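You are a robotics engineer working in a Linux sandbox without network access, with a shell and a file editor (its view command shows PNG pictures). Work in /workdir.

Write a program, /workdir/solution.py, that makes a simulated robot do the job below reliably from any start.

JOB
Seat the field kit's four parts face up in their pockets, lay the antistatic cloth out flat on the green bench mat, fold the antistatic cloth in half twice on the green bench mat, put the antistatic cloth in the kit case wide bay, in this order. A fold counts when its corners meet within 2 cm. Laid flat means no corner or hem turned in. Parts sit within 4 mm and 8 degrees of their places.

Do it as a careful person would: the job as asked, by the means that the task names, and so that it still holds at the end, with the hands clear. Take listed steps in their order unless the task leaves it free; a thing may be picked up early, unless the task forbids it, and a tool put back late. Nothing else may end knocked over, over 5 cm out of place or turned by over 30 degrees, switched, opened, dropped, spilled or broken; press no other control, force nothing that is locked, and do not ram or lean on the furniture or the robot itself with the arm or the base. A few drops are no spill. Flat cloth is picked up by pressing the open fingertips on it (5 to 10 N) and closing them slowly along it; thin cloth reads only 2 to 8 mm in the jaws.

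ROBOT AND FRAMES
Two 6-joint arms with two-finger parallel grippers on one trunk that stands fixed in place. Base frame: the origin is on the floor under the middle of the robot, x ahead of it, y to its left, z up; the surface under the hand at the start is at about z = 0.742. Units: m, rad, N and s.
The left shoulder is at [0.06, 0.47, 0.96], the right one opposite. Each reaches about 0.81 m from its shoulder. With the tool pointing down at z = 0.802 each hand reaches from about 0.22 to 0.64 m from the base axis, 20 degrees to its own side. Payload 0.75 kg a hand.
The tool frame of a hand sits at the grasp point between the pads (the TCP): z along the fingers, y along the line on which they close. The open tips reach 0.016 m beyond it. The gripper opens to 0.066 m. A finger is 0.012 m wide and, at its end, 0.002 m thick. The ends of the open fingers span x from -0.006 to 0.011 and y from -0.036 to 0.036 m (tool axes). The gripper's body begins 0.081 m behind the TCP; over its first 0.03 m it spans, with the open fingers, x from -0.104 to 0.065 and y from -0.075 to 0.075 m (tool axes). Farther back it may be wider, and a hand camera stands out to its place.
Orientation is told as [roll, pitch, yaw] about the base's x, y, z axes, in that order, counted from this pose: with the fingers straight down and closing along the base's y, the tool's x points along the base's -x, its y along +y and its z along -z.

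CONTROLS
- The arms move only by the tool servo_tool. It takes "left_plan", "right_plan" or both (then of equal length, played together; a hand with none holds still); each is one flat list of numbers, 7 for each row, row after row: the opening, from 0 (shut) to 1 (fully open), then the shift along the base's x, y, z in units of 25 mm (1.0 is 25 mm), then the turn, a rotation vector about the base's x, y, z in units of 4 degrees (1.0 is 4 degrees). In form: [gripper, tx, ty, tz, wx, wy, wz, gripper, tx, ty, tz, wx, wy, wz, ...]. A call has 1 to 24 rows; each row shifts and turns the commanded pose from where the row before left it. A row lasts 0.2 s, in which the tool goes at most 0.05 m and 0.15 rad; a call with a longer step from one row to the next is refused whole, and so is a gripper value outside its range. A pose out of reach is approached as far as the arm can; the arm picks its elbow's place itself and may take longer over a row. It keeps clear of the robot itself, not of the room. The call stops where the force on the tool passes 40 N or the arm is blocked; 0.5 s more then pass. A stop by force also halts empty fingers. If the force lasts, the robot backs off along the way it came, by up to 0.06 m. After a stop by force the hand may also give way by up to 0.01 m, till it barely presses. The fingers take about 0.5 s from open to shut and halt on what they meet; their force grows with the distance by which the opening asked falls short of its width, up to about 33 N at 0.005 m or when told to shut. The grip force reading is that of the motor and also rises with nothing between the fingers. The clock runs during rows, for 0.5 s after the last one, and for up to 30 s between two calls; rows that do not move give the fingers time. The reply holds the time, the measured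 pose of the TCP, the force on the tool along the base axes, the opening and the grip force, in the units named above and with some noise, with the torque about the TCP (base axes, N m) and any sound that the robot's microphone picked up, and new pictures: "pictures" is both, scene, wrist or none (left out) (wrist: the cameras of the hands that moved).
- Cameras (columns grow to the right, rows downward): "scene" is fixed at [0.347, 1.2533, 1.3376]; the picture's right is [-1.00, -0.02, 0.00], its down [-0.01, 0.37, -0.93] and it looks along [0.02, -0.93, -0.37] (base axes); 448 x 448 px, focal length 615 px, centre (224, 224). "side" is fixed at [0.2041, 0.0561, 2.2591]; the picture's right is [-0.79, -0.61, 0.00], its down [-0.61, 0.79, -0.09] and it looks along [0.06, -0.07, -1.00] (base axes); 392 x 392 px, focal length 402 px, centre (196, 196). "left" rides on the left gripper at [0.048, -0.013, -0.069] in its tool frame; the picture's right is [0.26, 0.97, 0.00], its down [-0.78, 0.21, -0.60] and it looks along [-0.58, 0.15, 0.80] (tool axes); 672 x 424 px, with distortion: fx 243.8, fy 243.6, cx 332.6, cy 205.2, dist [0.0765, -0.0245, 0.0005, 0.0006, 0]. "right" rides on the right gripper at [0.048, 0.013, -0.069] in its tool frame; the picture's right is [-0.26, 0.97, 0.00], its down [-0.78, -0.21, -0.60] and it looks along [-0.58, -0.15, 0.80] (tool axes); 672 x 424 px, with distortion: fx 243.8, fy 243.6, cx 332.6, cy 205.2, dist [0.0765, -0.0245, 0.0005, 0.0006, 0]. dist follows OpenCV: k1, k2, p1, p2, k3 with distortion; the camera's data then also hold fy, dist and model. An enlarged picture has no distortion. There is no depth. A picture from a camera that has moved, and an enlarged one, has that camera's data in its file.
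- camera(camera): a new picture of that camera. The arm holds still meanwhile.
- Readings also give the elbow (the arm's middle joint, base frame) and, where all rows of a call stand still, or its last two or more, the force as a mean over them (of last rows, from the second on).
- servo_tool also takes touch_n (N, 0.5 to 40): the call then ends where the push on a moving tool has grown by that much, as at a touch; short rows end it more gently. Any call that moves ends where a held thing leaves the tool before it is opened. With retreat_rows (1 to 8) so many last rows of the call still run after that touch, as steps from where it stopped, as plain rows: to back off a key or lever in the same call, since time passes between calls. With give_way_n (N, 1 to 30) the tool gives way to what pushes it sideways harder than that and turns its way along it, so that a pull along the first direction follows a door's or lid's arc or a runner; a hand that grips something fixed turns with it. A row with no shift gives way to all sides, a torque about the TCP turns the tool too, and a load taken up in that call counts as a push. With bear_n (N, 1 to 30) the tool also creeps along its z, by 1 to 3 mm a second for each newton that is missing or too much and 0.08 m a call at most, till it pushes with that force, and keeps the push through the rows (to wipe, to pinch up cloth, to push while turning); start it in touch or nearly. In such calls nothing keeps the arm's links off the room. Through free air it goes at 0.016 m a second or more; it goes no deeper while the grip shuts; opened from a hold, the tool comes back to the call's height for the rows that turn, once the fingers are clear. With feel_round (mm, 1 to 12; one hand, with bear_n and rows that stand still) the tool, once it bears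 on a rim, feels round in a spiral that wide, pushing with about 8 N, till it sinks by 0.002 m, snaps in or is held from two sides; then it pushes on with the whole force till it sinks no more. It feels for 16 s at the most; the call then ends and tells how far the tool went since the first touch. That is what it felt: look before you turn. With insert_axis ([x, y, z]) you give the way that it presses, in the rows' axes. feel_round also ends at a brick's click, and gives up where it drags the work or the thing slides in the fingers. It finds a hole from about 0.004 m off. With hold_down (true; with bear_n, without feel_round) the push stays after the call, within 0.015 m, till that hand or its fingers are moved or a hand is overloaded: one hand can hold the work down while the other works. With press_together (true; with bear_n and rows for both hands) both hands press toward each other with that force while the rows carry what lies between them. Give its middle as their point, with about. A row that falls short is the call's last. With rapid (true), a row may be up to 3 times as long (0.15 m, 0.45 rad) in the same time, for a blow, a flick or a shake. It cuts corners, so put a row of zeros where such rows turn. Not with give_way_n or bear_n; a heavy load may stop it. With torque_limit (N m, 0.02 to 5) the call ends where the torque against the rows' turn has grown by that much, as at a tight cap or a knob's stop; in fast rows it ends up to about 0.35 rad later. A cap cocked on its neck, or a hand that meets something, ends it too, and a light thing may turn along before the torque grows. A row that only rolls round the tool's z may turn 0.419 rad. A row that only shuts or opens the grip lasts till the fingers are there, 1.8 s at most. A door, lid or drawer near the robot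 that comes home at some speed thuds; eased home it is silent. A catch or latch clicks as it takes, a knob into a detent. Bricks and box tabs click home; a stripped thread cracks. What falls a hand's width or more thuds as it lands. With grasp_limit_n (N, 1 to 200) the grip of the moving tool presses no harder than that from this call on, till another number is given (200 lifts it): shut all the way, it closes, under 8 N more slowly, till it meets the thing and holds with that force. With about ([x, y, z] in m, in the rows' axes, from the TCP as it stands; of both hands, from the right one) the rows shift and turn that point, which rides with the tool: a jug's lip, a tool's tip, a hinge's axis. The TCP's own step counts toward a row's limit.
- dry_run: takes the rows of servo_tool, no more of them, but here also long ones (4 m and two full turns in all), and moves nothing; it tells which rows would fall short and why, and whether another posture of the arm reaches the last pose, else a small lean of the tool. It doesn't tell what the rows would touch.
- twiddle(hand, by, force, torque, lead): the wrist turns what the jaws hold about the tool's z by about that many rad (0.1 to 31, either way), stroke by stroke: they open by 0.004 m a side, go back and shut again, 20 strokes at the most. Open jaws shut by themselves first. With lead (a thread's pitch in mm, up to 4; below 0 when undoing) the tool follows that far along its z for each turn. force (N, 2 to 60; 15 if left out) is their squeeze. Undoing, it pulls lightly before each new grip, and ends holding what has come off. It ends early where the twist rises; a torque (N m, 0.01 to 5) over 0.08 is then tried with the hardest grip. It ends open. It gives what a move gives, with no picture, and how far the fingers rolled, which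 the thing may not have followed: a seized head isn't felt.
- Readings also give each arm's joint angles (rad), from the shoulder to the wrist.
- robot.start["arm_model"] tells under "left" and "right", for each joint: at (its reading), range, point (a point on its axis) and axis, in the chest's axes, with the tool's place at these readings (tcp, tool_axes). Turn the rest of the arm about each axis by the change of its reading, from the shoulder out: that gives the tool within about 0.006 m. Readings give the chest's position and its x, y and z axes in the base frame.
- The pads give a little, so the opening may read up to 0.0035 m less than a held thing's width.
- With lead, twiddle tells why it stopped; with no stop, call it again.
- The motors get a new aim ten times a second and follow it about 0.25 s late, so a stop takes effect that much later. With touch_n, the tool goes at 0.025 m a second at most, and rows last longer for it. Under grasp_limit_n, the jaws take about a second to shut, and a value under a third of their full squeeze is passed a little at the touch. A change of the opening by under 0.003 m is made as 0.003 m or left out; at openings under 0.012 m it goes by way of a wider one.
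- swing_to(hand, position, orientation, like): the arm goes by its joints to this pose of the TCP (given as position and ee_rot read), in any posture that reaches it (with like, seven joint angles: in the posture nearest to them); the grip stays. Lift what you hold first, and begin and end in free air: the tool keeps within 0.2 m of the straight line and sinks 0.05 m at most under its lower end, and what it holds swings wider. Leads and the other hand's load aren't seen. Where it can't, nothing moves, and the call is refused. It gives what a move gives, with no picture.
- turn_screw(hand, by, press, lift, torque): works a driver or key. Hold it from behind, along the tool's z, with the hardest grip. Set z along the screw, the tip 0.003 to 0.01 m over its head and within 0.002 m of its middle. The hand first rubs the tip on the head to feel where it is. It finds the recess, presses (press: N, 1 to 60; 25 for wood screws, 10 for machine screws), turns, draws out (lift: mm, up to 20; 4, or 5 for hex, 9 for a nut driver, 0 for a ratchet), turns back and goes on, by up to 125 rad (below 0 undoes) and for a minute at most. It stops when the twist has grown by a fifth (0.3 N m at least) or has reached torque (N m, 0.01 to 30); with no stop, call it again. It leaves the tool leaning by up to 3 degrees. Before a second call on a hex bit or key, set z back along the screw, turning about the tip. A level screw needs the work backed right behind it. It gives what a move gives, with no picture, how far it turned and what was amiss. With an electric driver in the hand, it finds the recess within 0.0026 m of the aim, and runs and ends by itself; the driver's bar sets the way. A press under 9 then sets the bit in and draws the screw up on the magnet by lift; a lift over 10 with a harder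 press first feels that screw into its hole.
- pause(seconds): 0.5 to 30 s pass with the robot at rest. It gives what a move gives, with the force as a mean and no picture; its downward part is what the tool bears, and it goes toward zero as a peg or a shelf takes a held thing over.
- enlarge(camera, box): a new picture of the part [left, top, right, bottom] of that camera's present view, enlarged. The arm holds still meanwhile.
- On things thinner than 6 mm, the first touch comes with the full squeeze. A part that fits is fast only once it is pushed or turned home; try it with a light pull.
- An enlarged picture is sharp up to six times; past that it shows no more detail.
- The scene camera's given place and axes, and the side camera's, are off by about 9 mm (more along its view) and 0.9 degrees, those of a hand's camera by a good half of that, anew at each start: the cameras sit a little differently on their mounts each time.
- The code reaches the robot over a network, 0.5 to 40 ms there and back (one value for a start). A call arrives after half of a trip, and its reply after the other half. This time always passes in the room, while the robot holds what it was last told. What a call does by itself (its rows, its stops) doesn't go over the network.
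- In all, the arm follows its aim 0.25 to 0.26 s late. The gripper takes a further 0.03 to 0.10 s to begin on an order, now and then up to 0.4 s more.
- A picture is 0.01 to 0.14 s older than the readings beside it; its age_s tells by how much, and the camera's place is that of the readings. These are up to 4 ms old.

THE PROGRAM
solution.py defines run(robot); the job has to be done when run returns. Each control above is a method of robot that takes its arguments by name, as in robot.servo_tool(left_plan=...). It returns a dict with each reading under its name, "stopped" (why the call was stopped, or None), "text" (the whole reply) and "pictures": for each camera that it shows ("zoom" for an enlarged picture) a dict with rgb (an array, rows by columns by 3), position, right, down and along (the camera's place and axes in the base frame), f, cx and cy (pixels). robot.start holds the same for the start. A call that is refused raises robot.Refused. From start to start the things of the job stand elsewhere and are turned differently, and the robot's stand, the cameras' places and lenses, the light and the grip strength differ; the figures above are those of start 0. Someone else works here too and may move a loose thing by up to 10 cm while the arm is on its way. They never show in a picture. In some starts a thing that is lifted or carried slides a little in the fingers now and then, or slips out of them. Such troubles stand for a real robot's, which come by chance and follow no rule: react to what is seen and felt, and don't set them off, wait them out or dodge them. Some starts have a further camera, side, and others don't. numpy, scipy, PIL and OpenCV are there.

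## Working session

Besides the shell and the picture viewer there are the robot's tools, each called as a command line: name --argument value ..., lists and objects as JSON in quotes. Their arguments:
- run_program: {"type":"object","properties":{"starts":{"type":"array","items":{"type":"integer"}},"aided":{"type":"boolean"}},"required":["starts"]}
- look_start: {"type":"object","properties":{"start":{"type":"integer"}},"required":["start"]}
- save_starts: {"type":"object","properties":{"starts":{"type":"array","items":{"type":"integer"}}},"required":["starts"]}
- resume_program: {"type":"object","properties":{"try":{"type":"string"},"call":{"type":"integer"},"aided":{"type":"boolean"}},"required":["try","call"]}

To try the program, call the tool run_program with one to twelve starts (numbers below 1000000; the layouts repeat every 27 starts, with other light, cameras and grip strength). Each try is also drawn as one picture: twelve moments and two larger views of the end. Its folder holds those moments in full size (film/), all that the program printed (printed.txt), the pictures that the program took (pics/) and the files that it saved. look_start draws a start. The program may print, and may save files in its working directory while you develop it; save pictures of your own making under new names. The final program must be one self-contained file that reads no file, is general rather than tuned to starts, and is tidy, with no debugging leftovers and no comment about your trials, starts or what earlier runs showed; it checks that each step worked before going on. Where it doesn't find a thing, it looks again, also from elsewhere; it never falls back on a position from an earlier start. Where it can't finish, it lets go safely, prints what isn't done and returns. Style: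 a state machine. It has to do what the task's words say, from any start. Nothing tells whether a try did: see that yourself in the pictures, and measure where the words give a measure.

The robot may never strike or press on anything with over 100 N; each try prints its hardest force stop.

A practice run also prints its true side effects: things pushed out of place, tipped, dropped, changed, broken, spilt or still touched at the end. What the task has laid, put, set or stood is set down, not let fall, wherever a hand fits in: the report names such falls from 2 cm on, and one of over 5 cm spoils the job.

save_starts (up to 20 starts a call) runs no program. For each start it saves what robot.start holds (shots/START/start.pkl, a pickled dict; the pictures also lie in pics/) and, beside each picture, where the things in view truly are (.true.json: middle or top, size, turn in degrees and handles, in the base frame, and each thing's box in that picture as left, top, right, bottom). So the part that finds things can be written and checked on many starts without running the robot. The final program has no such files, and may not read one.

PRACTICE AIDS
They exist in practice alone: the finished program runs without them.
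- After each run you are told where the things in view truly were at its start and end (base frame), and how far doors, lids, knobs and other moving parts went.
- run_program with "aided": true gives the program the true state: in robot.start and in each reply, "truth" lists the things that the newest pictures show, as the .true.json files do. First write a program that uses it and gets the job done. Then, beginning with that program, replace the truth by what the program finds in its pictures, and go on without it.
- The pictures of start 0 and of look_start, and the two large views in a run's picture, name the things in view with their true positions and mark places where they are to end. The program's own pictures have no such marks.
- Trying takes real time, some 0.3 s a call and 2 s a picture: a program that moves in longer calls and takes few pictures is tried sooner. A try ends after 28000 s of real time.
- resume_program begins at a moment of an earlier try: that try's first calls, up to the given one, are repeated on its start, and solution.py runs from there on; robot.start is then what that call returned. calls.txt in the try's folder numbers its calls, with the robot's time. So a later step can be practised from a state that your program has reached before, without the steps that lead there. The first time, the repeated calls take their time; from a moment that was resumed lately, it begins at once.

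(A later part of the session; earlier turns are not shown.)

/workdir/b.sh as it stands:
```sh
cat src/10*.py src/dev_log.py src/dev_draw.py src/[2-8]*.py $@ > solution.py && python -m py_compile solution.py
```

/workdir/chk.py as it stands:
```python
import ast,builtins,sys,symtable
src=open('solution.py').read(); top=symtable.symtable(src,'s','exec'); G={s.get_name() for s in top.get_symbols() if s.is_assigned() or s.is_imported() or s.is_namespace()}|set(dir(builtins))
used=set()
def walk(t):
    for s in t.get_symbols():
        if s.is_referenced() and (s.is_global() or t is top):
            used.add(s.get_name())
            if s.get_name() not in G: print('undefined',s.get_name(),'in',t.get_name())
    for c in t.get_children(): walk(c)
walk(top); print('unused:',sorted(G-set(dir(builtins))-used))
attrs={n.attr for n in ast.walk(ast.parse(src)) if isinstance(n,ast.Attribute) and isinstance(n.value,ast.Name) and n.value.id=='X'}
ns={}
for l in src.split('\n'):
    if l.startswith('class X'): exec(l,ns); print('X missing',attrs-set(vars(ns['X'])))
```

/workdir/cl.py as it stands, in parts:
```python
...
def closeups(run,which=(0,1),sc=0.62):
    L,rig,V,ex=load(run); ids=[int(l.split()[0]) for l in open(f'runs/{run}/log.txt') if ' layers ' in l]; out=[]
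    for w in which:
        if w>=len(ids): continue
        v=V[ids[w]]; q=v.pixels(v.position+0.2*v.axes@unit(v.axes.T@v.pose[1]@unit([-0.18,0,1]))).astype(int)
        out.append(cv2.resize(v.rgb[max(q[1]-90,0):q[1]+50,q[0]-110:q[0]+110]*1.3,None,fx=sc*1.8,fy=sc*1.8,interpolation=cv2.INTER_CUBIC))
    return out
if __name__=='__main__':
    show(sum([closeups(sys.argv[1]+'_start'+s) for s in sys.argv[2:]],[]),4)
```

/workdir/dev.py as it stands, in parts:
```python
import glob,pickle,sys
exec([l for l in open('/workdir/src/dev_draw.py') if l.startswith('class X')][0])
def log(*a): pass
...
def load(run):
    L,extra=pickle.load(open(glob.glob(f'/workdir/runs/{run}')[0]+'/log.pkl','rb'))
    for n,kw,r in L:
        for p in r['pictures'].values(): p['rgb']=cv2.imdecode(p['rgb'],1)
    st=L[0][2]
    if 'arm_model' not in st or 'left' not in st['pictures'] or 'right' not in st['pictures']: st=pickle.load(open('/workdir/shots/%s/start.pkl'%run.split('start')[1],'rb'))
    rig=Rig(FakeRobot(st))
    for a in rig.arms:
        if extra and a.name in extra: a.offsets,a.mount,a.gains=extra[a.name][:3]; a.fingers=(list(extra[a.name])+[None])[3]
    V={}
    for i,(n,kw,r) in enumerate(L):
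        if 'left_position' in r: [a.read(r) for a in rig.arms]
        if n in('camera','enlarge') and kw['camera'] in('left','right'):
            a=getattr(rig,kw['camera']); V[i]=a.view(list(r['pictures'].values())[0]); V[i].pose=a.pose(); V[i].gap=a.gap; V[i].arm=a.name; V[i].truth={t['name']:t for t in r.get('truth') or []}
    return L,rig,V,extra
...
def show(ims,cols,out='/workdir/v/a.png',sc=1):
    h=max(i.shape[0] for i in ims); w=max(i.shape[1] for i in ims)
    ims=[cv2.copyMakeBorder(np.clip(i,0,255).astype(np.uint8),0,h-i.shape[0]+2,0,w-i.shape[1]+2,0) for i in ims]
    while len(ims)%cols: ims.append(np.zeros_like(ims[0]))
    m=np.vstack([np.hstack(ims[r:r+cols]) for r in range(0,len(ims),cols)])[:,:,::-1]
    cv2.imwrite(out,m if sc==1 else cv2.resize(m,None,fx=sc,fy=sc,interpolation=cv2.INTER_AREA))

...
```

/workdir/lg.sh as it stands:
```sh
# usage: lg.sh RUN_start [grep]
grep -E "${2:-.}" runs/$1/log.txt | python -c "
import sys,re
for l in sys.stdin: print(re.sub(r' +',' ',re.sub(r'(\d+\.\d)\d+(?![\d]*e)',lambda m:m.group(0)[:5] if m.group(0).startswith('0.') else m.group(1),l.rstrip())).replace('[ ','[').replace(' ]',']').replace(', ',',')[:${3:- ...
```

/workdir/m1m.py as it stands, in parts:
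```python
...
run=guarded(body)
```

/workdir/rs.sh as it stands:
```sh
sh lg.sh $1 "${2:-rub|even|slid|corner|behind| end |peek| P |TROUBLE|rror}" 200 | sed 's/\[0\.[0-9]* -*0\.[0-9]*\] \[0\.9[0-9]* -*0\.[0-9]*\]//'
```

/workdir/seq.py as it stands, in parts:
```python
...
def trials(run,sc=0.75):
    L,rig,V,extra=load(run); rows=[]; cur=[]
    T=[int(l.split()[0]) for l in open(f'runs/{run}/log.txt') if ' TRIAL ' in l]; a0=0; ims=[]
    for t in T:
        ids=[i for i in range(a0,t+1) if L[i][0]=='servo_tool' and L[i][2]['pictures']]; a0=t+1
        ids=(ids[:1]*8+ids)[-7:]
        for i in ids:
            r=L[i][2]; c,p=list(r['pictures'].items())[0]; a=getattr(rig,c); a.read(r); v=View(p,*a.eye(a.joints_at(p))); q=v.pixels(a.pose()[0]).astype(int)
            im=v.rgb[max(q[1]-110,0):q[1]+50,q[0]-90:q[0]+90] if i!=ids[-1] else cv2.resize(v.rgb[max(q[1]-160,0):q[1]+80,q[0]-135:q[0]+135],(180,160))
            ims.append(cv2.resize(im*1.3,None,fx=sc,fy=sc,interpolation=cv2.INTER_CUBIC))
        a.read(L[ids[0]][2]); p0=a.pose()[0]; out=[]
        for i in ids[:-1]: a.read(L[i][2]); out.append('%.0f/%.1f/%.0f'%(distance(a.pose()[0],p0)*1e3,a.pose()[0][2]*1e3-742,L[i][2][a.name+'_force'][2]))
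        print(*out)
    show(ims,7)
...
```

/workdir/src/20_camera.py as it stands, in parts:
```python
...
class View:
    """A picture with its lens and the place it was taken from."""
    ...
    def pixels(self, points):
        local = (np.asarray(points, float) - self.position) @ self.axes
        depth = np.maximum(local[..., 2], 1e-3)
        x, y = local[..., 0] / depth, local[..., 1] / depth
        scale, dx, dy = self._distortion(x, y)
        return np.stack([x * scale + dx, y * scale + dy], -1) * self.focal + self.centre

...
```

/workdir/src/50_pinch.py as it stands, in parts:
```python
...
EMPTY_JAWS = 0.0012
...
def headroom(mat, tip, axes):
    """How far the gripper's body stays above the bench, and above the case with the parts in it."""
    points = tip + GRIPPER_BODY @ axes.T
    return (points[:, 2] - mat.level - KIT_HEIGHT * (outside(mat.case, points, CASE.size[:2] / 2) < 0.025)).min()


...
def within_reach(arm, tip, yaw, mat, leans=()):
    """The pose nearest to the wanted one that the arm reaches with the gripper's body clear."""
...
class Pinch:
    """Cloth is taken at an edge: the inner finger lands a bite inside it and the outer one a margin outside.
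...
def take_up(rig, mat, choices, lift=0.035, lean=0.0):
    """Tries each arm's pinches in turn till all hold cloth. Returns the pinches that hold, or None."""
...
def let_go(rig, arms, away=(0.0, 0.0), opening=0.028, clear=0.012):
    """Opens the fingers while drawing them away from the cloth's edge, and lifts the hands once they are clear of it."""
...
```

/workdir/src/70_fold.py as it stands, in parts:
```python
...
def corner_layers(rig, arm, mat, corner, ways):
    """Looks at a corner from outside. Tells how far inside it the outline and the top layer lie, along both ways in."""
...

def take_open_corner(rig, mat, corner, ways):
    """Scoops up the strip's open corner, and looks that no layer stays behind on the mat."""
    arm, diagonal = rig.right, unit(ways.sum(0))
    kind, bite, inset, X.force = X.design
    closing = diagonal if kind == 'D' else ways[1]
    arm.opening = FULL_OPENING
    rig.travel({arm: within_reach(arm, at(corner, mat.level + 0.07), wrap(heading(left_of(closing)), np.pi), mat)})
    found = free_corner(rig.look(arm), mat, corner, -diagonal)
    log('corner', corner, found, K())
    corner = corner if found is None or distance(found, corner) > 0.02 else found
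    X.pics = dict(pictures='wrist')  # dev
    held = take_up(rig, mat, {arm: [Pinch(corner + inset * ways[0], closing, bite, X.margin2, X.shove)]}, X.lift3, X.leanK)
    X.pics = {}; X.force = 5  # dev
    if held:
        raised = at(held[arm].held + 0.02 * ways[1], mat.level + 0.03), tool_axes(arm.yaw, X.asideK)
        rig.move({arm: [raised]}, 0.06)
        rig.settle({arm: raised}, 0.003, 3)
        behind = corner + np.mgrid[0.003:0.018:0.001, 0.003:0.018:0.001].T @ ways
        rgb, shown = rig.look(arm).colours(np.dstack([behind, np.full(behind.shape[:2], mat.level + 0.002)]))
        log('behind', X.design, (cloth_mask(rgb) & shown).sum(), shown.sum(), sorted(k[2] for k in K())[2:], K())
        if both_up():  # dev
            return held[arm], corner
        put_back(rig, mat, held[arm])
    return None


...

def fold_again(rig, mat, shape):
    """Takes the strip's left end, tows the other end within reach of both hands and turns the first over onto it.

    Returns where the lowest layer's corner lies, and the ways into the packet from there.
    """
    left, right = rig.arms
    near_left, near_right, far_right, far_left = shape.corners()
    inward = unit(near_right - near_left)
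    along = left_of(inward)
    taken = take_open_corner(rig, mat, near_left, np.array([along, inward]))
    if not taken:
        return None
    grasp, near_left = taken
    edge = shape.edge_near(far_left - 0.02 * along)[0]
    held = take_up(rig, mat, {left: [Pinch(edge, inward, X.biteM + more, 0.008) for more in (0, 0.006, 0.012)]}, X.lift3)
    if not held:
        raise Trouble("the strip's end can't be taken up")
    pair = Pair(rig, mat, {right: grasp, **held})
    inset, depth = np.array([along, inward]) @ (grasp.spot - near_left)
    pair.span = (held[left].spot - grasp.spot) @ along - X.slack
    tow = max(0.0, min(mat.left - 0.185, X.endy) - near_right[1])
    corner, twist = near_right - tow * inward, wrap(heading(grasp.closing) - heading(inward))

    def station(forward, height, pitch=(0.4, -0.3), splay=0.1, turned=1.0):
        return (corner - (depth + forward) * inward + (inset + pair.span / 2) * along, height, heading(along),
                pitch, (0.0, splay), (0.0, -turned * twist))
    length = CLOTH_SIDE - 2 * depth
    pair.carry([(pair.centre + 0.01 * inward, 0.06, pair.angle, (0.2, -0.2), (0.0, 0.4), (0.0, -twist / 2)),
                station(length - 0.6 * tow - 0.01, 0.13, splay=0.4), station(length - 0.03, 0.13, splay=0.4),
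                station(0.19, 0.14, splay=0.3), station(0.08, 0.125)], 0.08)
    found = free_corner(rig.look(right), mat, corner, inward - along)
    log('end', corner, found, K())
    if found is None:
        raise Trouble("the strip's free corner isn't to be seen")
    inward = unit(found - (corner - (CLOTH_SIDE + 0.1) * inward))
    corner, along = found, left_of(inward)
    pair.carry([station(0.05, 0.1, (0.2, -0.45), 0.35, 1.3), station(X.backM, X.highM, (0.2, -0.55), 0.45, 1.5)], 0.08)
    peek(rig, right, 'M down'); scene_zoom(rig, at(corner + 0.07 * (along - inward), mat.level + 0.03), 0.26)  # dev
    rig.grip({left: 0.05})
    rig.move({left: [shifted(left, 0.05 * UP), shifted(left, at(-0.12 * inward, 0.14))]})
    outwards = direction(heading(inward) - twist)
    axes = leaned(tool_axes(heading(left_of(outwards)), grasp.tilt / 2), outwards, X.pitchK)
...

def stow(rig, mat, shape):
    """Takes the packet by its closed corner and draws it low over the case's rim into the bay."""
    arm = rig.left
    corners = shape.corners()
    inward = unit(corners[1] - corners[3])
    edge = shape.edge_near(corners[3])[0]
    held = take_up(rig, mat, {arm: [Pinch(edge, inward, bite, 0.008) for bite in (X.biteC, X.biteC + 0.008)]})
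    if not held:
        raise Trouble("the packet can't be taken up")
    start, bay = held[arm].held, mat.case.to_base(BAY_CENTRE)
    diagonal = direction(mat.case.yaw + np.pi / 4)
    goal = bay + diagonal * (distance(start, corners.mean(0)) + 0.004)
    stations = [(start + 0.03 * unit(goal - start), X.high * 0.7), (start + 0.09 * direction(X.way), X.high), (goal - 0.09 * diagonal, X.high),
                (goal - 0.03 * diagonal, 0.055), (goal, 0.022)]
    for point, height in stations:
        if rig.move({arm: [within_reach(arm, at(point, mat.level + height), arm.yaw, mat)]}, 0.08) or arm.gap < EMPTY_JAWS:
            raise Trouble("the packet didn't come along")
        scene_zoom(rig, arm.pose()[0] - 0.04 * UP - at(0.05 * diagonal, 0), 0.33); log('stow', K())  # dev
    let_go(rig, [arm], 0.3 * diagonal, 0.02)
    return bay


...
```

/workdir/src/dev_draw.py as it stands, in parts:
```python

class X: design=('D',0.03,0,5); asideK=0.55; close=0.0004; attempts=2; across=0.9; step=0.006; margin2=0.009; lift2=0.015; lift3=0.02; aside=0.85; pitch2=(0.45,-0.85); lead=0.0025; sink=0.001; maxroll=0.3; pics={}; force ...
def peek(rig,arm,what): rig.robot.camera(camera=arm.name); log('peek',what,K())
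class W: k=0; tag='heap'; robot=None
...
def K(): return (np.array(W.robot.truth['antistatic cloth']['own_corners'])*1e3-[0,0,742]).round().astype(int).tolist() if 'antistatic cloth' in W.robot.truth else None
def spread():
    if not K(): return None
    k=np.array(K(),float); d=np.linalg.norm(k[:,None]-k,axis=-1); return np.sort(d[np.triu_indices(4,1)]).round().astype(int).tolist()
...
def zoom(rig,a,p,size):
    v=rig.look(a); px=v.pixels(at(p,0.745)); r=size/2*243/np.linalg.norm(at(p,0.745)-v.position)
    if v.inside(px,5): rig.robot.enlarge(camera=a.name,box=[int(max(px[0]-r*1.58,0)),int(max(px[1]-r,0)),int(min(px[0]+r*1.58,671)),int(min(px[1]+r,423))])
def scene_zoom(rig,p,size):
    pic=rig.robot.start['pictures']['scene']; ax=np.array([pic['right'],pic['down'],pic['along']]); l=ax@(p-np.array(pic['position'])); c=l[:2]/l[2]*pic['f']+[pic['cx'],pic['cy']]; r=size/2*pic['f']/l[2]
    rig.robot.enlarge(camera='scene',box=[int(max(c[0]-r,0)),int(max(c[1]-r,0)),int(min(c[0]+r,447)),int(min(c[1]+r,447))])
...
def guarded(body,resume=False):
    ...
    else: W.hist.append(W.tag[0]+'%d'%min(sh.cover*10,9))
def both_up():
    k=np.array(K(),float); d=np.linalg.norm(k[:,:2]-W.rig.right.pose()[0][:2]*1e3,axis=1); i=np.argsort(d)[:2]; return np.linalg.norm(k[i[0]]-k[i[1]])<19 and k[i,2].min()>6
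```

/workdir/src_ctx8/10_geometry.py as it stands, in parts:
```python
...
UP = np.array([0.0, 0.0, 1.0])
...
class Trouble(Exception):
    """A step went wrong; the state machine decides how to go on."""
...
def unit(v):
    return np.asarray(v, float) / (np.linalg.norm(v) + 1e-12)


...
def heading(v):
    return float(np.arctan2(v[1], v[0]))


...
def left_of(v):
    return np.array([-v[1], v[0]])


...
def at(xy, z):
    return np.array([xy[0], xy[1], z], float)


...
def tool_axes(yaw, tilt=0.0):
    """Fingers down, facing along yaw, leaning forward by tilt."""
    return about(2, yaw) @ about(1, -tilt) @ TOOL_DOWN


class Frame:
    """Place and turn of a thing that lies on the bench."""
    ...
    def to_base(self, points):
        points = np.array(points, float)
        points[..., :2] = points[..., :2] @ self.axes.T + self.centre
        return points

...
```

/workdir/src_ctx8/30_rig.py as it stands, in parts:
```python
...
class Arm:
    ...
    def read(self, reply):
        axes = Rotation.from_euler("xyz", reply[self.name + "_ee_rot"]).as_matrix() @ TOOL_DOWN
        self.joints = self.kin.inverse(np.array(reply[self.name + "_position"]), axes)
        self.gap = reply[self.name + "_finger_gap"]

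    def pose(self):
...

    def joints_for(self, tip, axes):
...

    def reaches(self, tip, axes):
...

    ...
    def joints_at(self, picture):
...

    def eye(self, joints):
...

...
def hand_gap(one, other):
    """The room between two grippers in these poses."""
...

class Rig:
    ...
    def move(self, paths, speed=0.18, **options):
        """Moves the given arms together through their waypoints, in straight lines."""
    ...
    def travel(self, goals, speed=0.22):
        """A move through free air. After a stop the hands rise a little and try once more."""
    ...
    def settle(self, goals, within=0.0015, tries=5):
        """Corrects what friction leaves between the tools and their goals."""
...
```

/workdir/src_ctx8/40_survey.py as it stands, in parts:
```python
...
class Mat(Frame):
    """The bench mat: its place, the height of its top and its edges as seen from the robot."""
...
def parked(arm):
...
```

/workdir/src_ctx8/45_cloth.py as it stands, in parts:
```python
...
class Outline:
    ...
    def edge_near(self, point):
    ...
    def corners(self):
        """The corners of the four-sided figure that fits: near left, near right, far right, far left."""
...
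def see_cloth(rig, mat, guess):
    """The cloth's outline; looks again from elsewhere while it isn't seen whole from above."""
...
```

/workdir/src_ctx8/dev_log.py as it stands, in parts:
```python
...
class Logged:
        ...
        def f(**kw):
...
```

```bash
cd /workdir && cat > oor.py <<'E'
from dev import *
import collections,os
for d in sorted(glob.glob('runs/%s_start*'%sys.argv[1])):
    L,extra=pickle.load(open(d+'/log.pkl','rb')); st=[(int(l.split()[0]),l.split()[3]) for l in open(d+'/log.txt') if ' STATE ' in l]; out=[]
    for i,(n,kw,r) in enumerate(L):
        for m in re.finditer(r'(left|right) hand out of reach[^\n]*?\(row (\d+): ([^;]*); short by ([\d.]+) m and ([\d.]+)',r.get('text','')):
            s=[x for j,x in st if j<i][-1:]; a=m.group(1)
            out.append('%d:%s%s/%s/%s@%s'%(i,s[0][:4] if s else '',a[0],m.group(3)[-9:].replace(' ','_'),m.group(4)[2:],','.join('%d'%(v*100) for v in r[a+'_position'])))
    print(d[-7:],len(out),*out[:int(sys.argv[2]) if len(sys.argv)>2 else 7])
E
python oor.py 057; python oor.py 051 4; cat runs/05[1357]*/calls.txt | grep -o "(row [0-9]*: [^;]*" | sed 's/(row [0-9]*: //' | sort | uniq -c
```

```text
_start0 0
_start1 7 101:checr/shoulder)/01@32,-21,116 135:checr/shoulder)/012@33,-21,115 190:checr/shoulder)/017@34,-20,115 309:checr/shoulder)/016@33,-21,115 383:checr/shoulder)/014@32,-21,116 425:checr/shoulder)/017@34,-20,115 461:checr/shoulder)/023@34,-20,115
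start11 16 152:checr/shoulder)/01@34,-20,115 201:foldl/ot's_body/016@29,1,77 481:foldl/other_arm/006@30,13,104 484:foldl/other_arm/022@30,13,103 485:foldl/other_arm/007@30,12,101 486:foldl/other_arm/049@30,12,101 487:foldl/other_arm/049@30,12,101
start12 8 186:checr/shoulder)/018@36,-23,115 222:checr/shoulder)/019@36,-22,115 296:checr/shoulder)/011@35,-22,115 394:foldl/ot's_body/005@29,0,76 396:foldl/ot's_body/023@29,0,76 396:foldr/ot's_body/004@30,-30,78 397:foldl/ot's_body/008@30,0,77
start16 2 94:checr/shoulder)/01@35,-21,116 130:checr/shoulder)/013@36,-22,115
start17 6 148:checr/shoulder)/007@34,-20,116 184:checr/shoulder)/004@33,-20,116 218:checr/shoulder)/008@33,-20,115 301:foldr/ot's_body/023@29,-25,77 315:foldr/ot's_body/011@30,-25,77 564:foldl/other_arm/024@29,13,101
_start2 13 324:foldl/ot's_body/005@29,0,76 326:foldl/ot's_body/023@29,0,76 326:foldr/ot's_body/024@29,-29,77 327:foldl/ot's_body/009@30,0,77 330:foldr/ot's_body/013@30,-29,77 333:foldl/ot's_body/041@30,0,77 334:foldr/ot's_body/011@30,-29,77
_start3 0
_start4 1 182:checr/shoulder)/01@34,-20,115
_start5 11 229:foldr/ot's_body/005@29,-24,78 230:foldr/ot's_body/016@29,-24,78 231:foldr/ot's_body/015@29,-24,78 232:foldr/ot's_body/015@29,-24,78 233:foldr/ot's_body/015@29,-24,78 235:foldr/ot's_body/006@29,-24,78 237:foldl/ot's_body/023@29,3,76
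_start6 22 113:checr/shoulder)/01@34,-20,115 230:checr/shoulder)/011@34,-20,115 296:foldl/ot's_body/015@29,4,77 296:foldr/ot's_body/016@29,-24,77 460:foldl/other_arm/008@29,13,103 463:foldl/other_arm/022@29,13,103 464:foldl/other_arm/005@30,12,100
_start8 12 337:checr/shoulder)/011@34,-19,115 416:foldr/ot's_body/003@29,-27,77 417:foldr/ot's_body/013@29,-27,77 418:foldr/ot's_body/012@29,-27,77 419:foldr/ot's_body/012@29,-27,77 420:foldr/ot's_body/012@29,-27,77 422:foldr/ot's_body/006@29,-27,77
_start1 6 365:checr/shoulder)/006@32,-22,116 402:checr/shoulder)/017@34,-21,115 459:checr/shoulder)/017@34,-21,115 503:foldr/ot's_body/011@30,-27,78
start10 0
start13 0
start17 3 599:checr/shoulder)/018@34,-20,115 750:foldr/ot's_body/022@29,-23,76 792:foldr/shoulder)/0@34,5,76
_start2 2 467:checr/shoulder)/012@36,-22,115 543:foldr/ot's_body/022@29,-25,77
_start4 10 331:checr/shoulder)/009@34,-20,115 517:foldr/ot's_body/01@29,-23,77 518:foldr/ot's_body/009@29,-23,77 519:foldr/ot's_body/009@29,-23,77
_start6 5 328:checr/shoulder)/009@34,-20,115 421:checr/shoulder)/01@34,-20,115 460:foldl/ot's_body/004@29,2,77 462:foldl/ot's_body/005@29,2,77
_start8 3 566:foldr/ot's_body/004@29,-25,76 568:foldr/ot's_body/022@29,-25,76 608:foldr/shoulder)/0@33,5,76
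```

```bash
cd /workdir && cat > ks.py <<'E'
from dev import *
def kshots(run,back=2,sc=0.72):
    L,rig,V,ex=load(run); a=rig.right; out=[]
    for l in open(f'runs/{run}/log.txt'):
        if ' behind ' not in l: continue
        t=int(l.split()[0]); i=[j for j in range(t) if L[j][0]=='servo_tool' and 'right' in L[j][2]['pictures']][-back]
        r=L[i][2]; p=r['pictures']['right']; a.read(r); v=View(p,*a.eye(a.joints_at(p))); q=v.pixels(a.pose()[0]).astype(int)
        im=v.rgb[max(q[1]-100,0):q[1]+60,q[0]-95:q[0]+95]; im=cv2.resize(im*170/np.percentile(im,90),None,fx=sc,fy=sc,interpolation=cv2.INTER_AREA).clip(0,255).astype(np.uint8)
        m=re.search(r"\('(.)', ([\d.]+), ([\d.]+), (\d+)\) (\d+)",l); cv2.putText(im,'%s %s%d F%s %s'%(run.split('start')[1],m[1],float(m[2])*1e3,m[4],m[5]),(2,12),0,0.42,(255,255,0),1); out.append(im)
    return out
if __name__=='__main__': show(sum([kshots(sys.argv[1]+'_start'+s) for s in sys.argv[2:]],[]),7)
E
python ks.py 057 2 5 6 8 11 12 16 17
```

```text
(no output)
```

View /workdir/v/a.png

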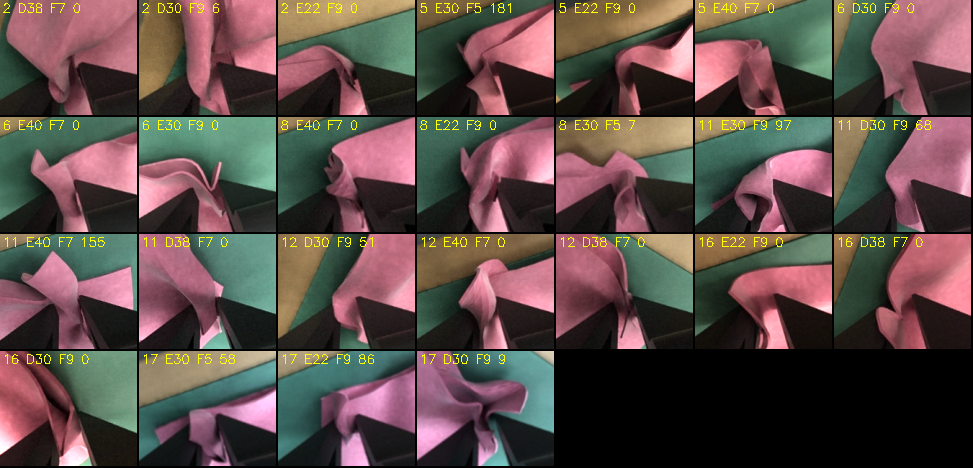

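```bash
cd /workdir && cat mm.py | head -20; WW=480 python mm.py 057 0.29 0 4 1 3; for s in 0 4 1; do grep -E "TROUBLE|STOP" runs/057_start$s/log.txt | cut -c1-130; done; cat runs/057*/log.txt | grep " P " | awk '{print $6,$NF}' | sort | uniq -c | tr '\n' ' '
```

```text
import sys,glob,cv2,numpy as np
# usage: run-prefix scale starts... -> v/a.png rows = starts
run,sc=sys.argv[1],float(sys.argv[2]); rows=[]
for s in sys.argv[3:]:
    s,_,rng=s.partition(':'); fs=sorted(glob.glob(f'runs/{run}_start{s}/m*.png'))
    if rng: a,b=rng.split('-'); fs=fs[int(a):int(b) if b else None]
    ims=[cv2.resize(cv2.imread(f)[:,:int(__import__("os").environ.get("WW",999))],None,fx=sc,fy=sc,interpolation=cv2.INTER_AREA) for f in fs]
    h=max(i.shape[0] for i in ims); r=np.hstack([cv2.copyMakeBorder(i,0,h-i.shape[0]+2,0,2,0) for i in ims]); cv2.putText(r,s,(3,h-5),0,0.6,(255,255,255),2); rows.append(r)
w=max(r.shape[1] for r in rows); cv2.imwrite('v/a.png',np.vstack([cv2.copyMakeBorder(r,0,0,0,w-r.shape[1],0) for r in rows]))
241 t300 STOP stopped in row 1 (right hand): the held thing left the tool; the commanded pose is now the measured one
314 t394 STOP stopped in row 1 (right hand): the held thing left the tool; the commanded pose is now the measured one
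63 t60 STOP stopped in row 2 (right hand): the held thing left the tool; the commanded pose is now the measured one
66 t64 STOP stopped in row 2 (right hand): the held thing left the tool; the commanded pose is now the measured one
68 t67 STOP stopped in row 1 (right hand): the held thing left the tool; the commanded pose is now the measured one
108 t121 STOP stopped in row 1 (right hand): the held thing left the tool; the commanded pose is now the measured one
152 t179 STOP stopped in row 1 (right hand): the held thing left the tool; the commanded pose is now the measured one
167 t201 STOP stopped in row 1 (right hand): the held thing left the tool; the commanded pose is now the measured one
171 t206 STOP stopped in row 1 (right hand): the held thing left the tool; the commanded pose is now the measured one
321 t399 STOP stopped in row 1 (right hand): the held thing left the tool; the commanded pose is now the measured one
325 t405 STOP stopped in row 2 (right hand): the held thing left the tool; the commanded pose is now the measured one
360 t453 STOP stopped in row 1 (left hand): the held thing left the tool; the commanded pose is now the measured one
363 t456 STOP stopped in row 1 (right hand): the held thing left the tool; the commanded pose is now the measured one
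383 t480 STOP stopped in row 1 (left hand): the held thing left the tool; the commanded pose is now the measured one
389 t486 STOP stopped in row 1 (left hand): the held thing left the tool; the commanded pose is now the measured one
394 t498 TROUBLE the cloth slipped out of a hand
398 t510 STOP stopped in row 18 (left hand): the force on the tool passed its limit at 44 N (the readings are from after the stop)
429 t543 STOP stopped in row 1 (right hand): the held thing left the tool; the commanded pose is now the measured one
433 t548 STOP stopped in row 1 (right hand): the held thing left the tool; the commanded pose is now the measured one
69 t73 STOP stopped in row 3 (right hand): the held thing left the tool; the commanded pose is now the measured one
89 t94 STOP stopped in row 1 (right hand): the held thing left the tool; the commanded pose is now the measured one
160 t190 STOP stopped in row 2 (right hand): the held thing left the tool; the commanded pose is now the measured one
215 t266 STOP stopped in row 1 (left hand): the held thing left the tool; the commanded pose is now the measured one
219 t275 STOP stopped in row 3 (left hand): the held thing left the tool; the commanded pose is now the measured one
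236 t293 STOP stopped in row 1 (left hand): the held thing left the tool; the commanded pose is now the measured one
264 t322 STOP stopped in row 3 (left hand): the held thing left the tool; the commanded pose is now the measured one
268 t325 TROUBLE the hem can't be taken up
297 t360 STOP stopped in row 1 (left hand): the held thing left the tool; the commanded pose is now the measured one
332 t414 STOP stopped in row 1 (left hand): the held thing left the tool; the commanded pose is now the measured one
338 t425 TROUBLE the cloth slipped out of a hand
413 t518 STOP stopped in row 2 (right hand): the held thing left the tool; the commanded pose is now the measured one
446 t564 STOP stopped in row 1 (left hand): the held thing left the tool; the commanded pose is now the measured one
480 t611 STOP stopped in row 2 (left hand): the held thing left the tool; the commanded pose is now the measured one
     65 0.02 OK      16 0.02 fail      21 0.022 OK       2 0.022 fail      57 0.028 OK       8 0.028 fail      11 0.03 OK       1 0.034 fail       5 0.038 OK       1 0.038 fail       5 0.04 OK       5 0.042 OK 
```

View /workdir/v/a.png

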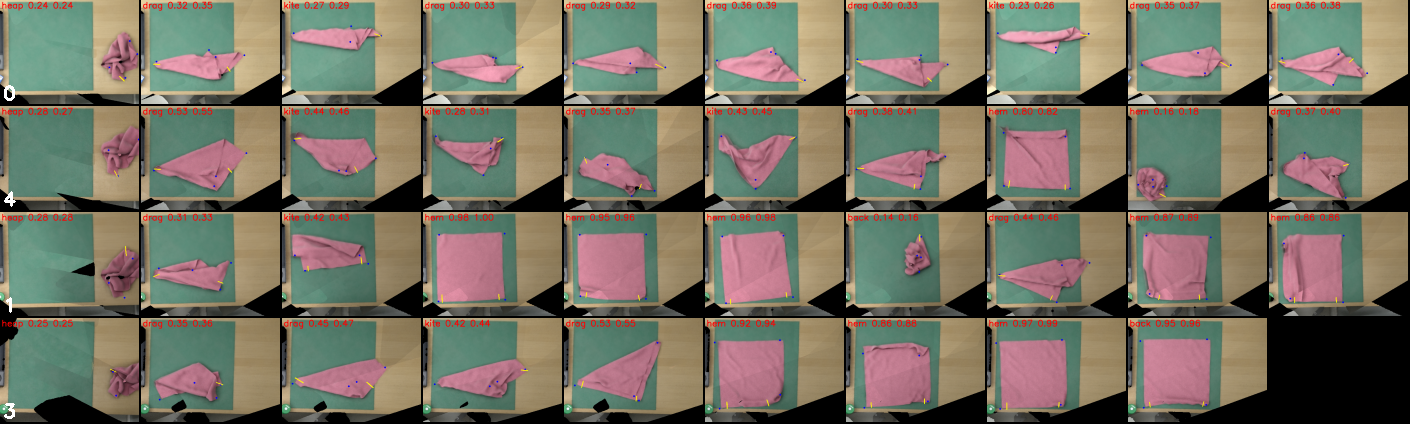

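```bash
cd /workdir && for s in 2 12 16; do tail -5 runs/057_start$s/log.txt | cut -c1-70 | grep -v real; done; python - <<'E'
from dev import *
L,rig,V,ex=load('057_start11'); mat=Mat(*ex['mat']); mat.case=Frame(*mat.to_base([0.028,0.362]),mat.yaw); l,r=rig.arms
for a in rig.arms: a.offsets*=0
print('xK  yend span | right tilt needed for left pinch (left tilt, twist)')
for yend in (0.05,0.02,-0.04):
  for xK,span in ((0.325,0.125),(0.335,0.11),(0.345,0.10),(0.355,0.09)):
    out=[]
    for tr in (0.2,0.4,0.55,0.7):
        R=(np.array([xK,yend-0.04,0.772]),tool_axes(0,tr)); best=-1
        for yaw,tl in itertools.product((0,-0.3,-0.6),(-0.3,-0.15,0,0.15,0.3)):
            P=(np.array([xK+span,yend-0.008,0.742]),tool_axes(yaw,tl))
            if l.reaches(P[0]+P[1][:,2]*0.02,P[1]) and l.joints_for(*P)[2]>0.62 and headroom(mat,*P)>0.006:
                g=min(hand_gap((P[0]+d,P[1]),R) for d in (0.03*UP,np.array([0,-0.015,0])))
                if g>best: best=g; arg=(yaw,tl)
        out.append('%.2f:%3d%s'%(tr,best*1e3,arg if best>-1 else ''))
    print(xK,yend,span,*out)
E
```

```text
499 t610 P right scoop 0.022 tilt 0.21 0.002 OK
502 t612 behind ('E', 0.022, 0.02, 9) 0 225 [38, 42] [[282, -14, 38], 
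502 t612 no pose
505 t615 the strip's end can't be taken up
561 t690 P right scoop 0.038 tilt 0.20 0.0036 OK
565 t693 behind ('D', 0.038, 0, 7) 0 225 [40, 50] [[294, -301, 1], [26
565 t693 no pose
568 t696 the strip's end can't be taken up
381 t457 P right scoop 0.03 tilt 0.21 0.0023 OK
385 t460 behind ('D', 0.03, 0, 9) 0 225 [50, 51] [[354, 7, 51], [346, 
385 t460 no pose
388 t463 the strip's end can't be taken up
xK  yend span | right tilt needed for left pinch (left tilt, twist)
0.325 0.05 0.125 0.20:-25(-0.3, 0.15) 0.40:  0(-0.3, 0.15) 0.55: 20(-0.3, 0.15) 0.70: 40(-0.3, 0.15)
0.335 0.05 0.11 0.20:-38(-0.3, 0.15) 0.40:-14(-0.3, 0.15) 0.55:  6(-0.3, 0.15) 0.70: 26(-0.3, 0.15)
0.345 0.05 0.1 0.20:-40(-0.6, 0.3) 0.40:-22(-0.6, 0.15) 0.55: -3(-0.3, 0.15) 0.70: 16(-0.3, 0.15)
0.355 0.05 0.09 0.20:-38(-0.6, 0.3) 0.40:-29(-0.6, 0.15) 0.55:-12(-0.6, 0.15) 0.70:  7(-0.3, 0.15)
0.325 0.02 0.125 0.20:-25(-0.3, 0.15) 0.40:  0(-0.3, 0.15) 0.55: 20(-0.3, 0.15) 0.70: 40(-0.3, 0.15)
0.335 0.02 0.11 0.20:-38(-0.3, 0.15) 0.40:-14(-0.3, 0.15) 0.55:  6(-0.3, 0.15) 0.70: 26(-0.3, 0.15)
0.345 0.02 0.1 0.20:-40(-0.6, 0.3) 0.40:-22(-0.6, 0.15) 0.55: -3(-0.3, 0.15) 0.70: 16(-0.3, 0.15)
0.355 0.02 0.09 0.20:-38(-0.6, 0.3) 0.40:-29(-0.6, 0.15) 0.55:-12(-0.6, 0.15) 0.70:  7(-0.3, 0.15)
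0.325 -0.04 0.125 0.20:-1000 0.40:-1000 0.55:-1000 0.70:-1000
0.335 -0.04 0.11 0.20:-1000 0.40:-1000 0.55:-1000 0.70:-1000
0.345 -0.04 0.1 0.20:-1000 0.40:-1000 0.55:-1000 0.70:-1000
0.355 -0.04 0.09 0.20:-1000 0.40:-1000 0.55:-1000 0.70:-1000
```

```bash
cd /workdir && cp -r src src_ctx9
python - <<'E'
s=open('src/70_fold.py').read()
a=s.index('def take_open_corner'); b=s.index('def stow(')
new='''def fold_again(rig, mat, shape):
    """Takes the strip's left end in the middle, with both layers, and turns it over onto the right end.

    Returns where the lowest layer's corner lies, and the ways into the packet from there.
    """
    arm = rig.right
    near_left, near_right, far_right, far_left = shape.corners()
    inward = unit(near_right - near_left)
    along = left_of(inward)
    X.pics = dict(pictures='wrist'); X.force = X.force2  # dev
    edge = shape.edge_near(near_left + X.inset2 * along)[0]
    held = take_up(rig, mat, {arm: [Pinch(edge, inward, X.bite2, X.margin2)]}, 0.03)
    X.pics = {}; X.force = 5  # dev
    if not held:
        raise Trouble("the strip's end can't be taken up")
    grasp = held[arm]
    inset, depth = (grasp.spot - near_left) @ along, (grasp.spot - edge) @ inward
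    goal = near_right + inset * along - (depth - X.out2) * inward
    yaw = heading(along)

    def station(share, height, lean):
        return within_reach(arm, at(grasp.held + share * (goal - grasp.held), mat.level + height), yaw, mat, [(inward, lean)])
    middle = at((near_right + far_right + near_left + far_left) / 4 + 0.05 * inward, mat.level + 0.04)  # dev
    for step in X.arc:
        if rig.move({arm: [station(*step)]}, 0.08) or arm.gap < EMPTY_JAWS:
            raise Trouble("the strip's end didn't come along")
        scene_zoom(rig, middle, 0.3); log('arc', step, arm.pose()[0], K())  # dev
    rig.settle({arm: station(*X.arc[-1])}, 0.0015, 4)
    log('placed', arm.pose()[0], goal, near_right, K())
    let_go(rig, [arm], inward, 0.022, 0.04)
    return near_right, np.array([along, -inward])


'''
open('src/70_fold.py','w').write(s[:a]+new+s[b:])
s=open('src/dev_draw.py').read()
s=s.replace("design=('D',0.03,0,5); ","force2=7; arc=[(0.12,0.07,0.1),(0.45,0.12,0.3),(0.8,0.11,0.5),(0.97,0.06,0.7),(1,0.018,0.8)]; ").replace("inset2=0.022","inset2=0.075").replace("bite2=0.024","bite2=0.034")
s=s[:s.index('def both_up')]
open('src/dev_draw.py','w').write(s)
E
cat > l1m.py <<'E'
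def body(rig,mat):
    L,R=rig.arms
    sh=see_cloth(rig,mat,mat.centre+[-0.1,0]); W.hist.append(K()); rig.travel({L:parked(L)})
    c,ways=fold_again(rig,mat,sh)
    corner_layers(rig,R,mat,c,ways); zoom(rig,R,c+0.015*ways.sum(0),0.09); scene_zoom(rig,at(c+0.07*ways.sum(0),mat.level+0.03),0.3); W.hist+=[K(),spread()[-1]]
run=guarded(body,True)
E
cat > sz.py <<'E'
from dev import *
R=lambda im,w=250: cv2.resize(np.float32(im),(w,int(w*0.64)),interpolation=cv2.INTER_AREA)
ims=[]
for run in sys.argv[1:]:
    L,rig,V,ex=load(run); a=rig.right
    k=[i for i,(n,kw,r) in enumerate(L) if n=='servo_tool' and 'right' in r['pictures']]
    if k:
        r=L[k[-2]][2]; p=r['pictures']['right']; a.read(r); v=View(p,*a.eye(a.joints_at(p))); q=v.pixels(a.pose()[0]).astype(int); ims.append(R(v.rgb[max(q[1]-130,0):q[1]+60,q[0]-150:q[0]+150]*1.3))
    for n,kw,r in L:
        if n=='enlarge': im=r['pictures']['zoom']['rgb']; ims.append(R(im[60:-100] if kw['camera']=='scene' else im))
show(ims,4)
E
sh b.sh res.py l1m.py; python chk.py
```

```text
unused: ['PRESS_ON_CLOTH', 'even_out', 'run']
X missing set()
```

resume_program --try "030_start4" --call 178 --aided true

```text
start 4: the program ran to its end; ended at 262 s after 59 calls; force stops 0; side effects: none; picture: runs/058_start4/film.png
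truly, at the start (base frame, m): strap tester middle [0.316, 0.225, 0.757], turned 111.0 degrees; earthing block middle [0.443, 0.462, 0.759], turned -124.0 degrees; fuse pack middle [0.331, 0.481, 0.757], turned 179.0 degrees; cord reel middle [0.303, 0.305, 0.756], turned 123.0 degrees; antistatic cloth middle [0.511, -0.452, 0.757], its own corners [[0.38, -0.437, 0.741], [0.513, -0.388, 0.741], [0.569, -0.545, 0.741], [0.492, -0.563, 0.741]], 27% lying open; green bench mat top [0.5, -0.09, 0.742], turned -90.0 degrees; kit case wide bay top [0.565, 0.272, 0.744], turned -90.0 degrees; kit case middle [0.528, 0.272, 0.753], turned -180.0 degrees
truly, at the end (base frame, m): strap tester middle [0.316, 0.225, 0.757], turned 111.0 degrees; earthing block middle [0.443, 0.462, 0.759], turned -124.0 degrees; fuse pack middle [0.331, 0.481, 0.757], turned 179.0 degrees; cord reel middle [0.303, 0.305, 0.756], turned 123.0 degrees; antistatic cloth middle [0.364, -0.173, 0.747], its own corners [[0.227, -0.062, 0.733], [0.31, -0.281, 0.766], [0.304, -0.28, 0.759], [0.299, -0.283, 0.744]], 35% lying open; green bench mat top [0.5, -0.09, 0.742], turned -90.0 degrees; kit case wide bay top [0.565, 0.272, 0.744], turned -90.0 degrees; red tape gun middle [0.484, 0.595, 0.769], turned 8.0 degrees
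262.1 [[287, 60, 1], [298, 59, 3], [304, -280, 18], [300, -284, 2]] [[227, -62, -9], [310, -281, 24], [304, -280, 17], [299, -283, 2]] 237
```

```bash
cd /workdir && sh rs.sh 058_start4 "slid|arc|placed|layers| P "; python sz.py 058_start4
```

```text
37 t244 slid right -0.005 0.018 0.021 across 0.001 7 0.002 0.034 [4,7,11,15,18,17,18]
39 t247 P right scoop 0.034 tilt 0.25 0.008 OK
41 t248 arc (0.12,0.07,0.1) [0.365 -0.005 0.816] [[290,61,1],[315,16,72],[304,-280,18],[300,-284,3]]
43 t250 arc (0.45,0.12,0.3) [0.365 -0.091 0.867] [[290,61,1],[316,-88,107],[304,-280,18],[300,-284,3]]
45 t252 arc (0.8,0.11,0.5) [0.363 -0.189 0.861] [[237,-46,-2],[314,-182,101],[304,-280,18],[300,-284,3]]
47 t254 arc (0.97,0.06,0.7) [0.362 -0.240 0.806] [[227,-62,-8],[311,-226,55],[304,-280,18],[300,-284,3]]
49 t255 arc (1,0.018,0.8) [0.364 -0.246 0.762] [[227,-62,-9],[311,-233,22],[303,-279,18],[299,-283,3]]
49 t255 placed [0.364 -0.246 0.762] [0.365 -0.246] [0.291 -0.281] [[227,-62,-9],[311,-233,22],[303,-279,18],[299,-283,3]]
55 t261 layers right [0. -1. 13.5 6.5] [0.291 -0.281] [1. 0.008] [[227,-62,-9],[310,-281,24],[304,-280,17],[299,-283,2]]
```

View /workdir/v/a.png

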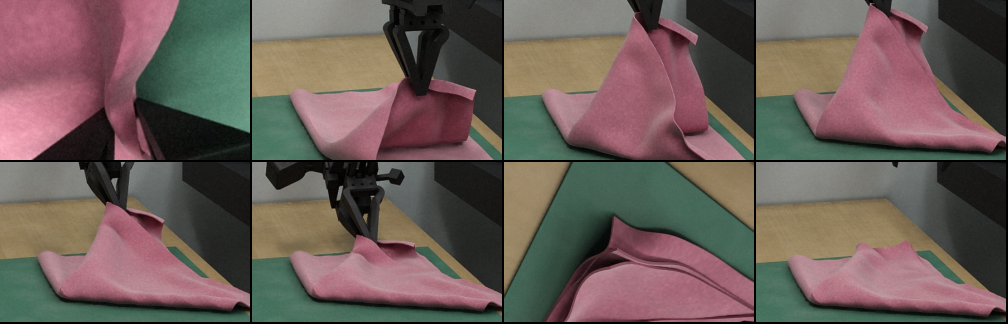

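```bash
cd /workdir && cat > kq.py <<'E'
from dev import *
ims=[]
for run in sys.argv[1:]:
    L,rig,V,ex=load(run); a=rig.right
    ids=[i for i,(n,kw,r) in enumerate(L) if n=='servo_tool' and 'right' in r['pictures']]; out=[]
    for i in ids:
        r=L[i][2]; p=r['pictures']['right']; a.read(r); v=View(p,*a.eye(a.joints_at(p))); q=v.pixels(a.pose()[0]).astype(int)
        ims.append(cv2.resize(v.rgb[max(q[1]-110,0):q[1]+70,q[0]-110:q[0]+110]*1.4,None,fx=1.1,fy=1.1,interpolation=cv2.INTER_CUBIC))
        tip,ax=a.pose(); f=[tip+s*ax[:,1]*a.gap/2 for s in(1,-1)]
        out.append('g%.0f y%.0f/%.0f z%.1f/%.1f F%.0f'%(a.gap*1e3,f[0][1]*1e3,f[1][1]*1e3,f[0][2]*1e3-742,f[1][2]*1e3-742,r['right_force'][2]))
    print(*out,sep=' | ')
show(ims,4)
E
python kq.py 058_start4
```

```text
g38 y61/23 z1.6/1.9 F8 | g32 y55/23 z2.1/2.1 F12 | g27 y49/22 z1.8/1.9 F12 | g21 y41/20 z1.4/1.9 F15 | g15 y36/21 z1.2/1.7 F11 | g12 y34/23 z1.3/1.9 F0 | g8 y32/24 z1.7/2.3 F4
```

View /workdir/v/a.png

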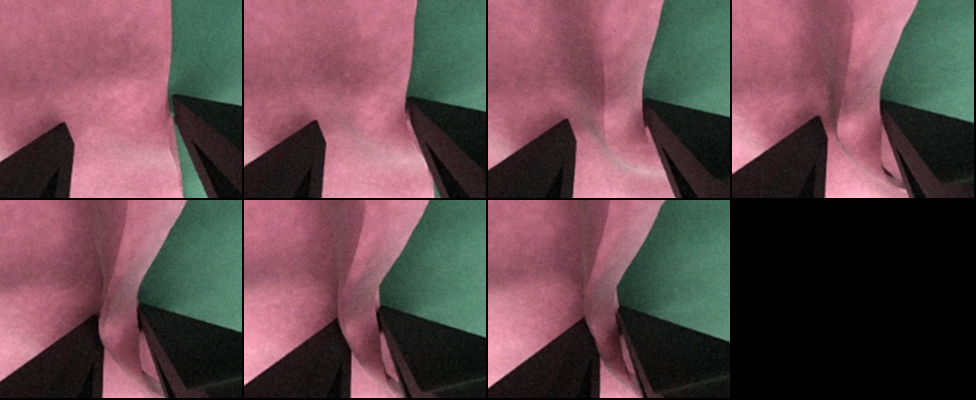

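```bash
cd /workdir && python - <<'E'
import glob,re,collections,numpy as np
D=collections.defaultdict(list)
for f in glob.glob('runs/0[2-5]*/log.txt'):
    for l in open(f):
        m=re.search(r' P \w+ scoop ([\d.]+) tilt [\d.]+ ([-\d.e]+) ',l)
        if m: D[float(m[1])].append(float(m[2])*1e3)
for b in sorted(D):
    if len(D[b])>8: print(b,len(D[b]),np.histogram(D[b],[-9,1.2,2,2.6,3.2,4,5,6,7,8,9,10,12,40])[0])
E
```

```text
0.02 698 [ 99 320 238  28   5   2   1   0   0   2   1   2   0]
0.022 102 [ 6 34 44 15  3  0  0  0  0  0  0  0  0]
0.024 97 [ 8 26 51 10  0  0  0  1  0  0  1  0  0]
0.028 376 [ 57 107 134  56  14   2   0   1   0   3   1   1   0]
0.03 43 [ 0  4 19  8  4  2  1  0  0  2  2  1  0]
0.032 11 [1 0 1 6 1 0 0 1 0 0 1 0 0]
0.034 14 [8 0 2 2 1 0 0 0 0 1 0 0 0]
0.036 18 [0 0 5 8 4 0 0 0 0 1 0 0 0]
0.038 24 [3 7 7 4 3 0 0 0 0 0 0 0 0]
0.042 31 [4 7 7 6 4 1 0 0 0 0 2 0 0]
```

```bash
cd /workdir && sed -i 's/bite2=0.034/bite2=0.022/' src/dev_draw.py && sh b.sh res.py l1m.py
```

```text
(no output)
```

resume_program --try "030_start4" --call 178 --aided true

```text
start 4: the program ran to its end; ended at 262 s after 53 calls; force stops 0; side effects: none; picture: runs/059_start4/film.png
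truly, at the start (base frame, m): strap tester middle [0.316, 0.225, 0.757], turned 111.0 degrees; earthing block middle [0.443, 0.462, 0.759], turned -124.0 degrees; fuse pack middle [0.331, 0.481, 0.757], turned 179.0 degrees; cord reel middle [0.303, 0.305, 0.756], turned 123.0 degrees; antistatic cloth middle [0.511, -0.452, 0.757], its own corners [[0.38, -0.437, 0.741], [0.513, -0.388, 0.741], [0.569, -0.545, 0.741], [0.492, -0.563, 0.741]], 27% lying open; green bench mat top [0.5, -0.09, 0.742], turned -90.0 degrees; kit case wide bay top [0.565, 0.272, 0.744], turned -90.0 degrees; kit case middle [0.528, 0.272, 0.753], turned -180.0 degrees
truly, at the end (base frame, m): strap tester middle [0.316, 0.225, 0.757], turned 111.0 degrees; earthing block middle [0.443, 0.462, 0.759], turned -124.0 degrees; fuse pack middle [0.331, 0.481, 0.757], turned 179.0 degrees; cord reel middle [0.303, 0.305, 0.756], turned 123.0 degrees; antistatic cloth middle [0.363, -0.172, 0.748], its own corners [[0.226, -0.077, 0.737], [0.326, -0.279, 0.748], [0.293, -0.265, 0.763], [0.3, -0.283, 0.745]], 34% lying open; green bench mat top [0.5, -0.09, 0.742], turned -90.0 degrees; kit case wide bay top [0.565, 0.272, 0.744], turned -90.0 degrees; red tape gun middle [0.484, 0.595, 0.769], turned 8.0 degrees
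261.4 [[287, 60, 1], [298, 59, 3], [304, -280, 18], [300, -284, 2]] [[226, -77, -5], [326, -279, 6], [293, -265, 21], [300, -283, 3]] 226
```

```bash
cd /workdir && sed -i 's/bite2=0.022/bite2=0.044/' src/dev_draw.py && sh b.sh res.py l1m.py
```

```text
(no output)
```

resume_program --try "030_start4" --call 178 --aided true

```text
start 4: the program ran to its end; ended at 269 s after 59 calls; force stops 0; side effects: none; picture: runs/060_start4/film.png
truly, at the start (base frame, m): strap tester middle [0.316, 0.225, 0.757], turned 111.0 degrees; earthing block middle [0.443, 0.462, 0.759], turned -124.0 degrees; fuse pack middle [0.331, 0.481, 0.757], turned 179.0 degrees; cord reel middle [0.303, 0.305, 0.756], turned 123.0 degrees; antistatic cloth middle [0.511, -0.452, 0.757], its own corners [[0.38, -0.437, 0.741], [0.513, -0.388, 0.741], [0.569, -0.545, 0.741], [0.492, -0.563, 0.741]], 27% lying open; green bench mat top [0.5, -0.09, 0.742], turned -90.0 degrees; kit case wide bay top [0.565, 0.272, 0.744], turned -90.0 degrees; kit case middle [0.528, 0.272, 0.753], turned -180.0 degrees
truly, at the end (base frame, m): strap tester middle [0.316, 0.225, 0.757], turned 111.0 degrees; earthing block middle [0.443, 0.462, 0.759], turned -124.0 degrees; fuse pack middle [0.331, 0.481, 0.757], turned 179.0 degrees; cord reel middle [0.303, 0.305, 0.756], turned 123.0 degrees; antistatic cloth middle [0.377, -0.197, 0.75], its own corners [[0.301, -0.234, 0.757], [0.333, -0.242, 0.752], [0.303, -0.278, 0.76], [0.3, -0.283, 0.745]], 25% lying open; green bench mat top [0.5, -0.09, 0.742], turned -90.0 degrees; kit case wide bay top [0.565, 0.272, 0.744], turned -90.0 degrees; red tape gun middle [0.484, 0.595, 0.769], turned 8.0 degrees
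268.4 [[287, 60, 1], [298, 59, 3], [304, -280, 18], [300, -284, 2]] [[301, -234, 15], [333, -242, 10], [303, -278, 18], [300, -283, 3]] 53
```

```bash
cd /workdir; for r in 059 060; do sh rs.sh ${r}_start4 "slid|placed| P "; done; python sz.py 059_start4 060_start4
```

```text
30 t243 slid right -0.000 0.011 0.015 across 0.000 7 0.002 0.023 [5,5,4,6,11]
32 t245 P right scoop 0.022 tilt 0.31 0.002 OK
43 t254 placed [0.367 -0.258 0.760] [0.366 -0.257] [0.291 -0.281] [[226,-77,-4],[327,-279,5],[293,-265,21],[300,-283,3]]
37 t251 slid right 0.000 0.020 0.026 across 0.000 7 0.002 0.045 [3,7,11,14,16,20,20,21]
39 t253 P right scoop 0.044 tilt 0.20 0.003 OK
49 t261 placed [0.365 -0.235 0.760] [0.366 -0.235] [0.290 -0.281] [[303,-232,6],[331,-244,6],[303,-278,18],[299,-283,3]]
```

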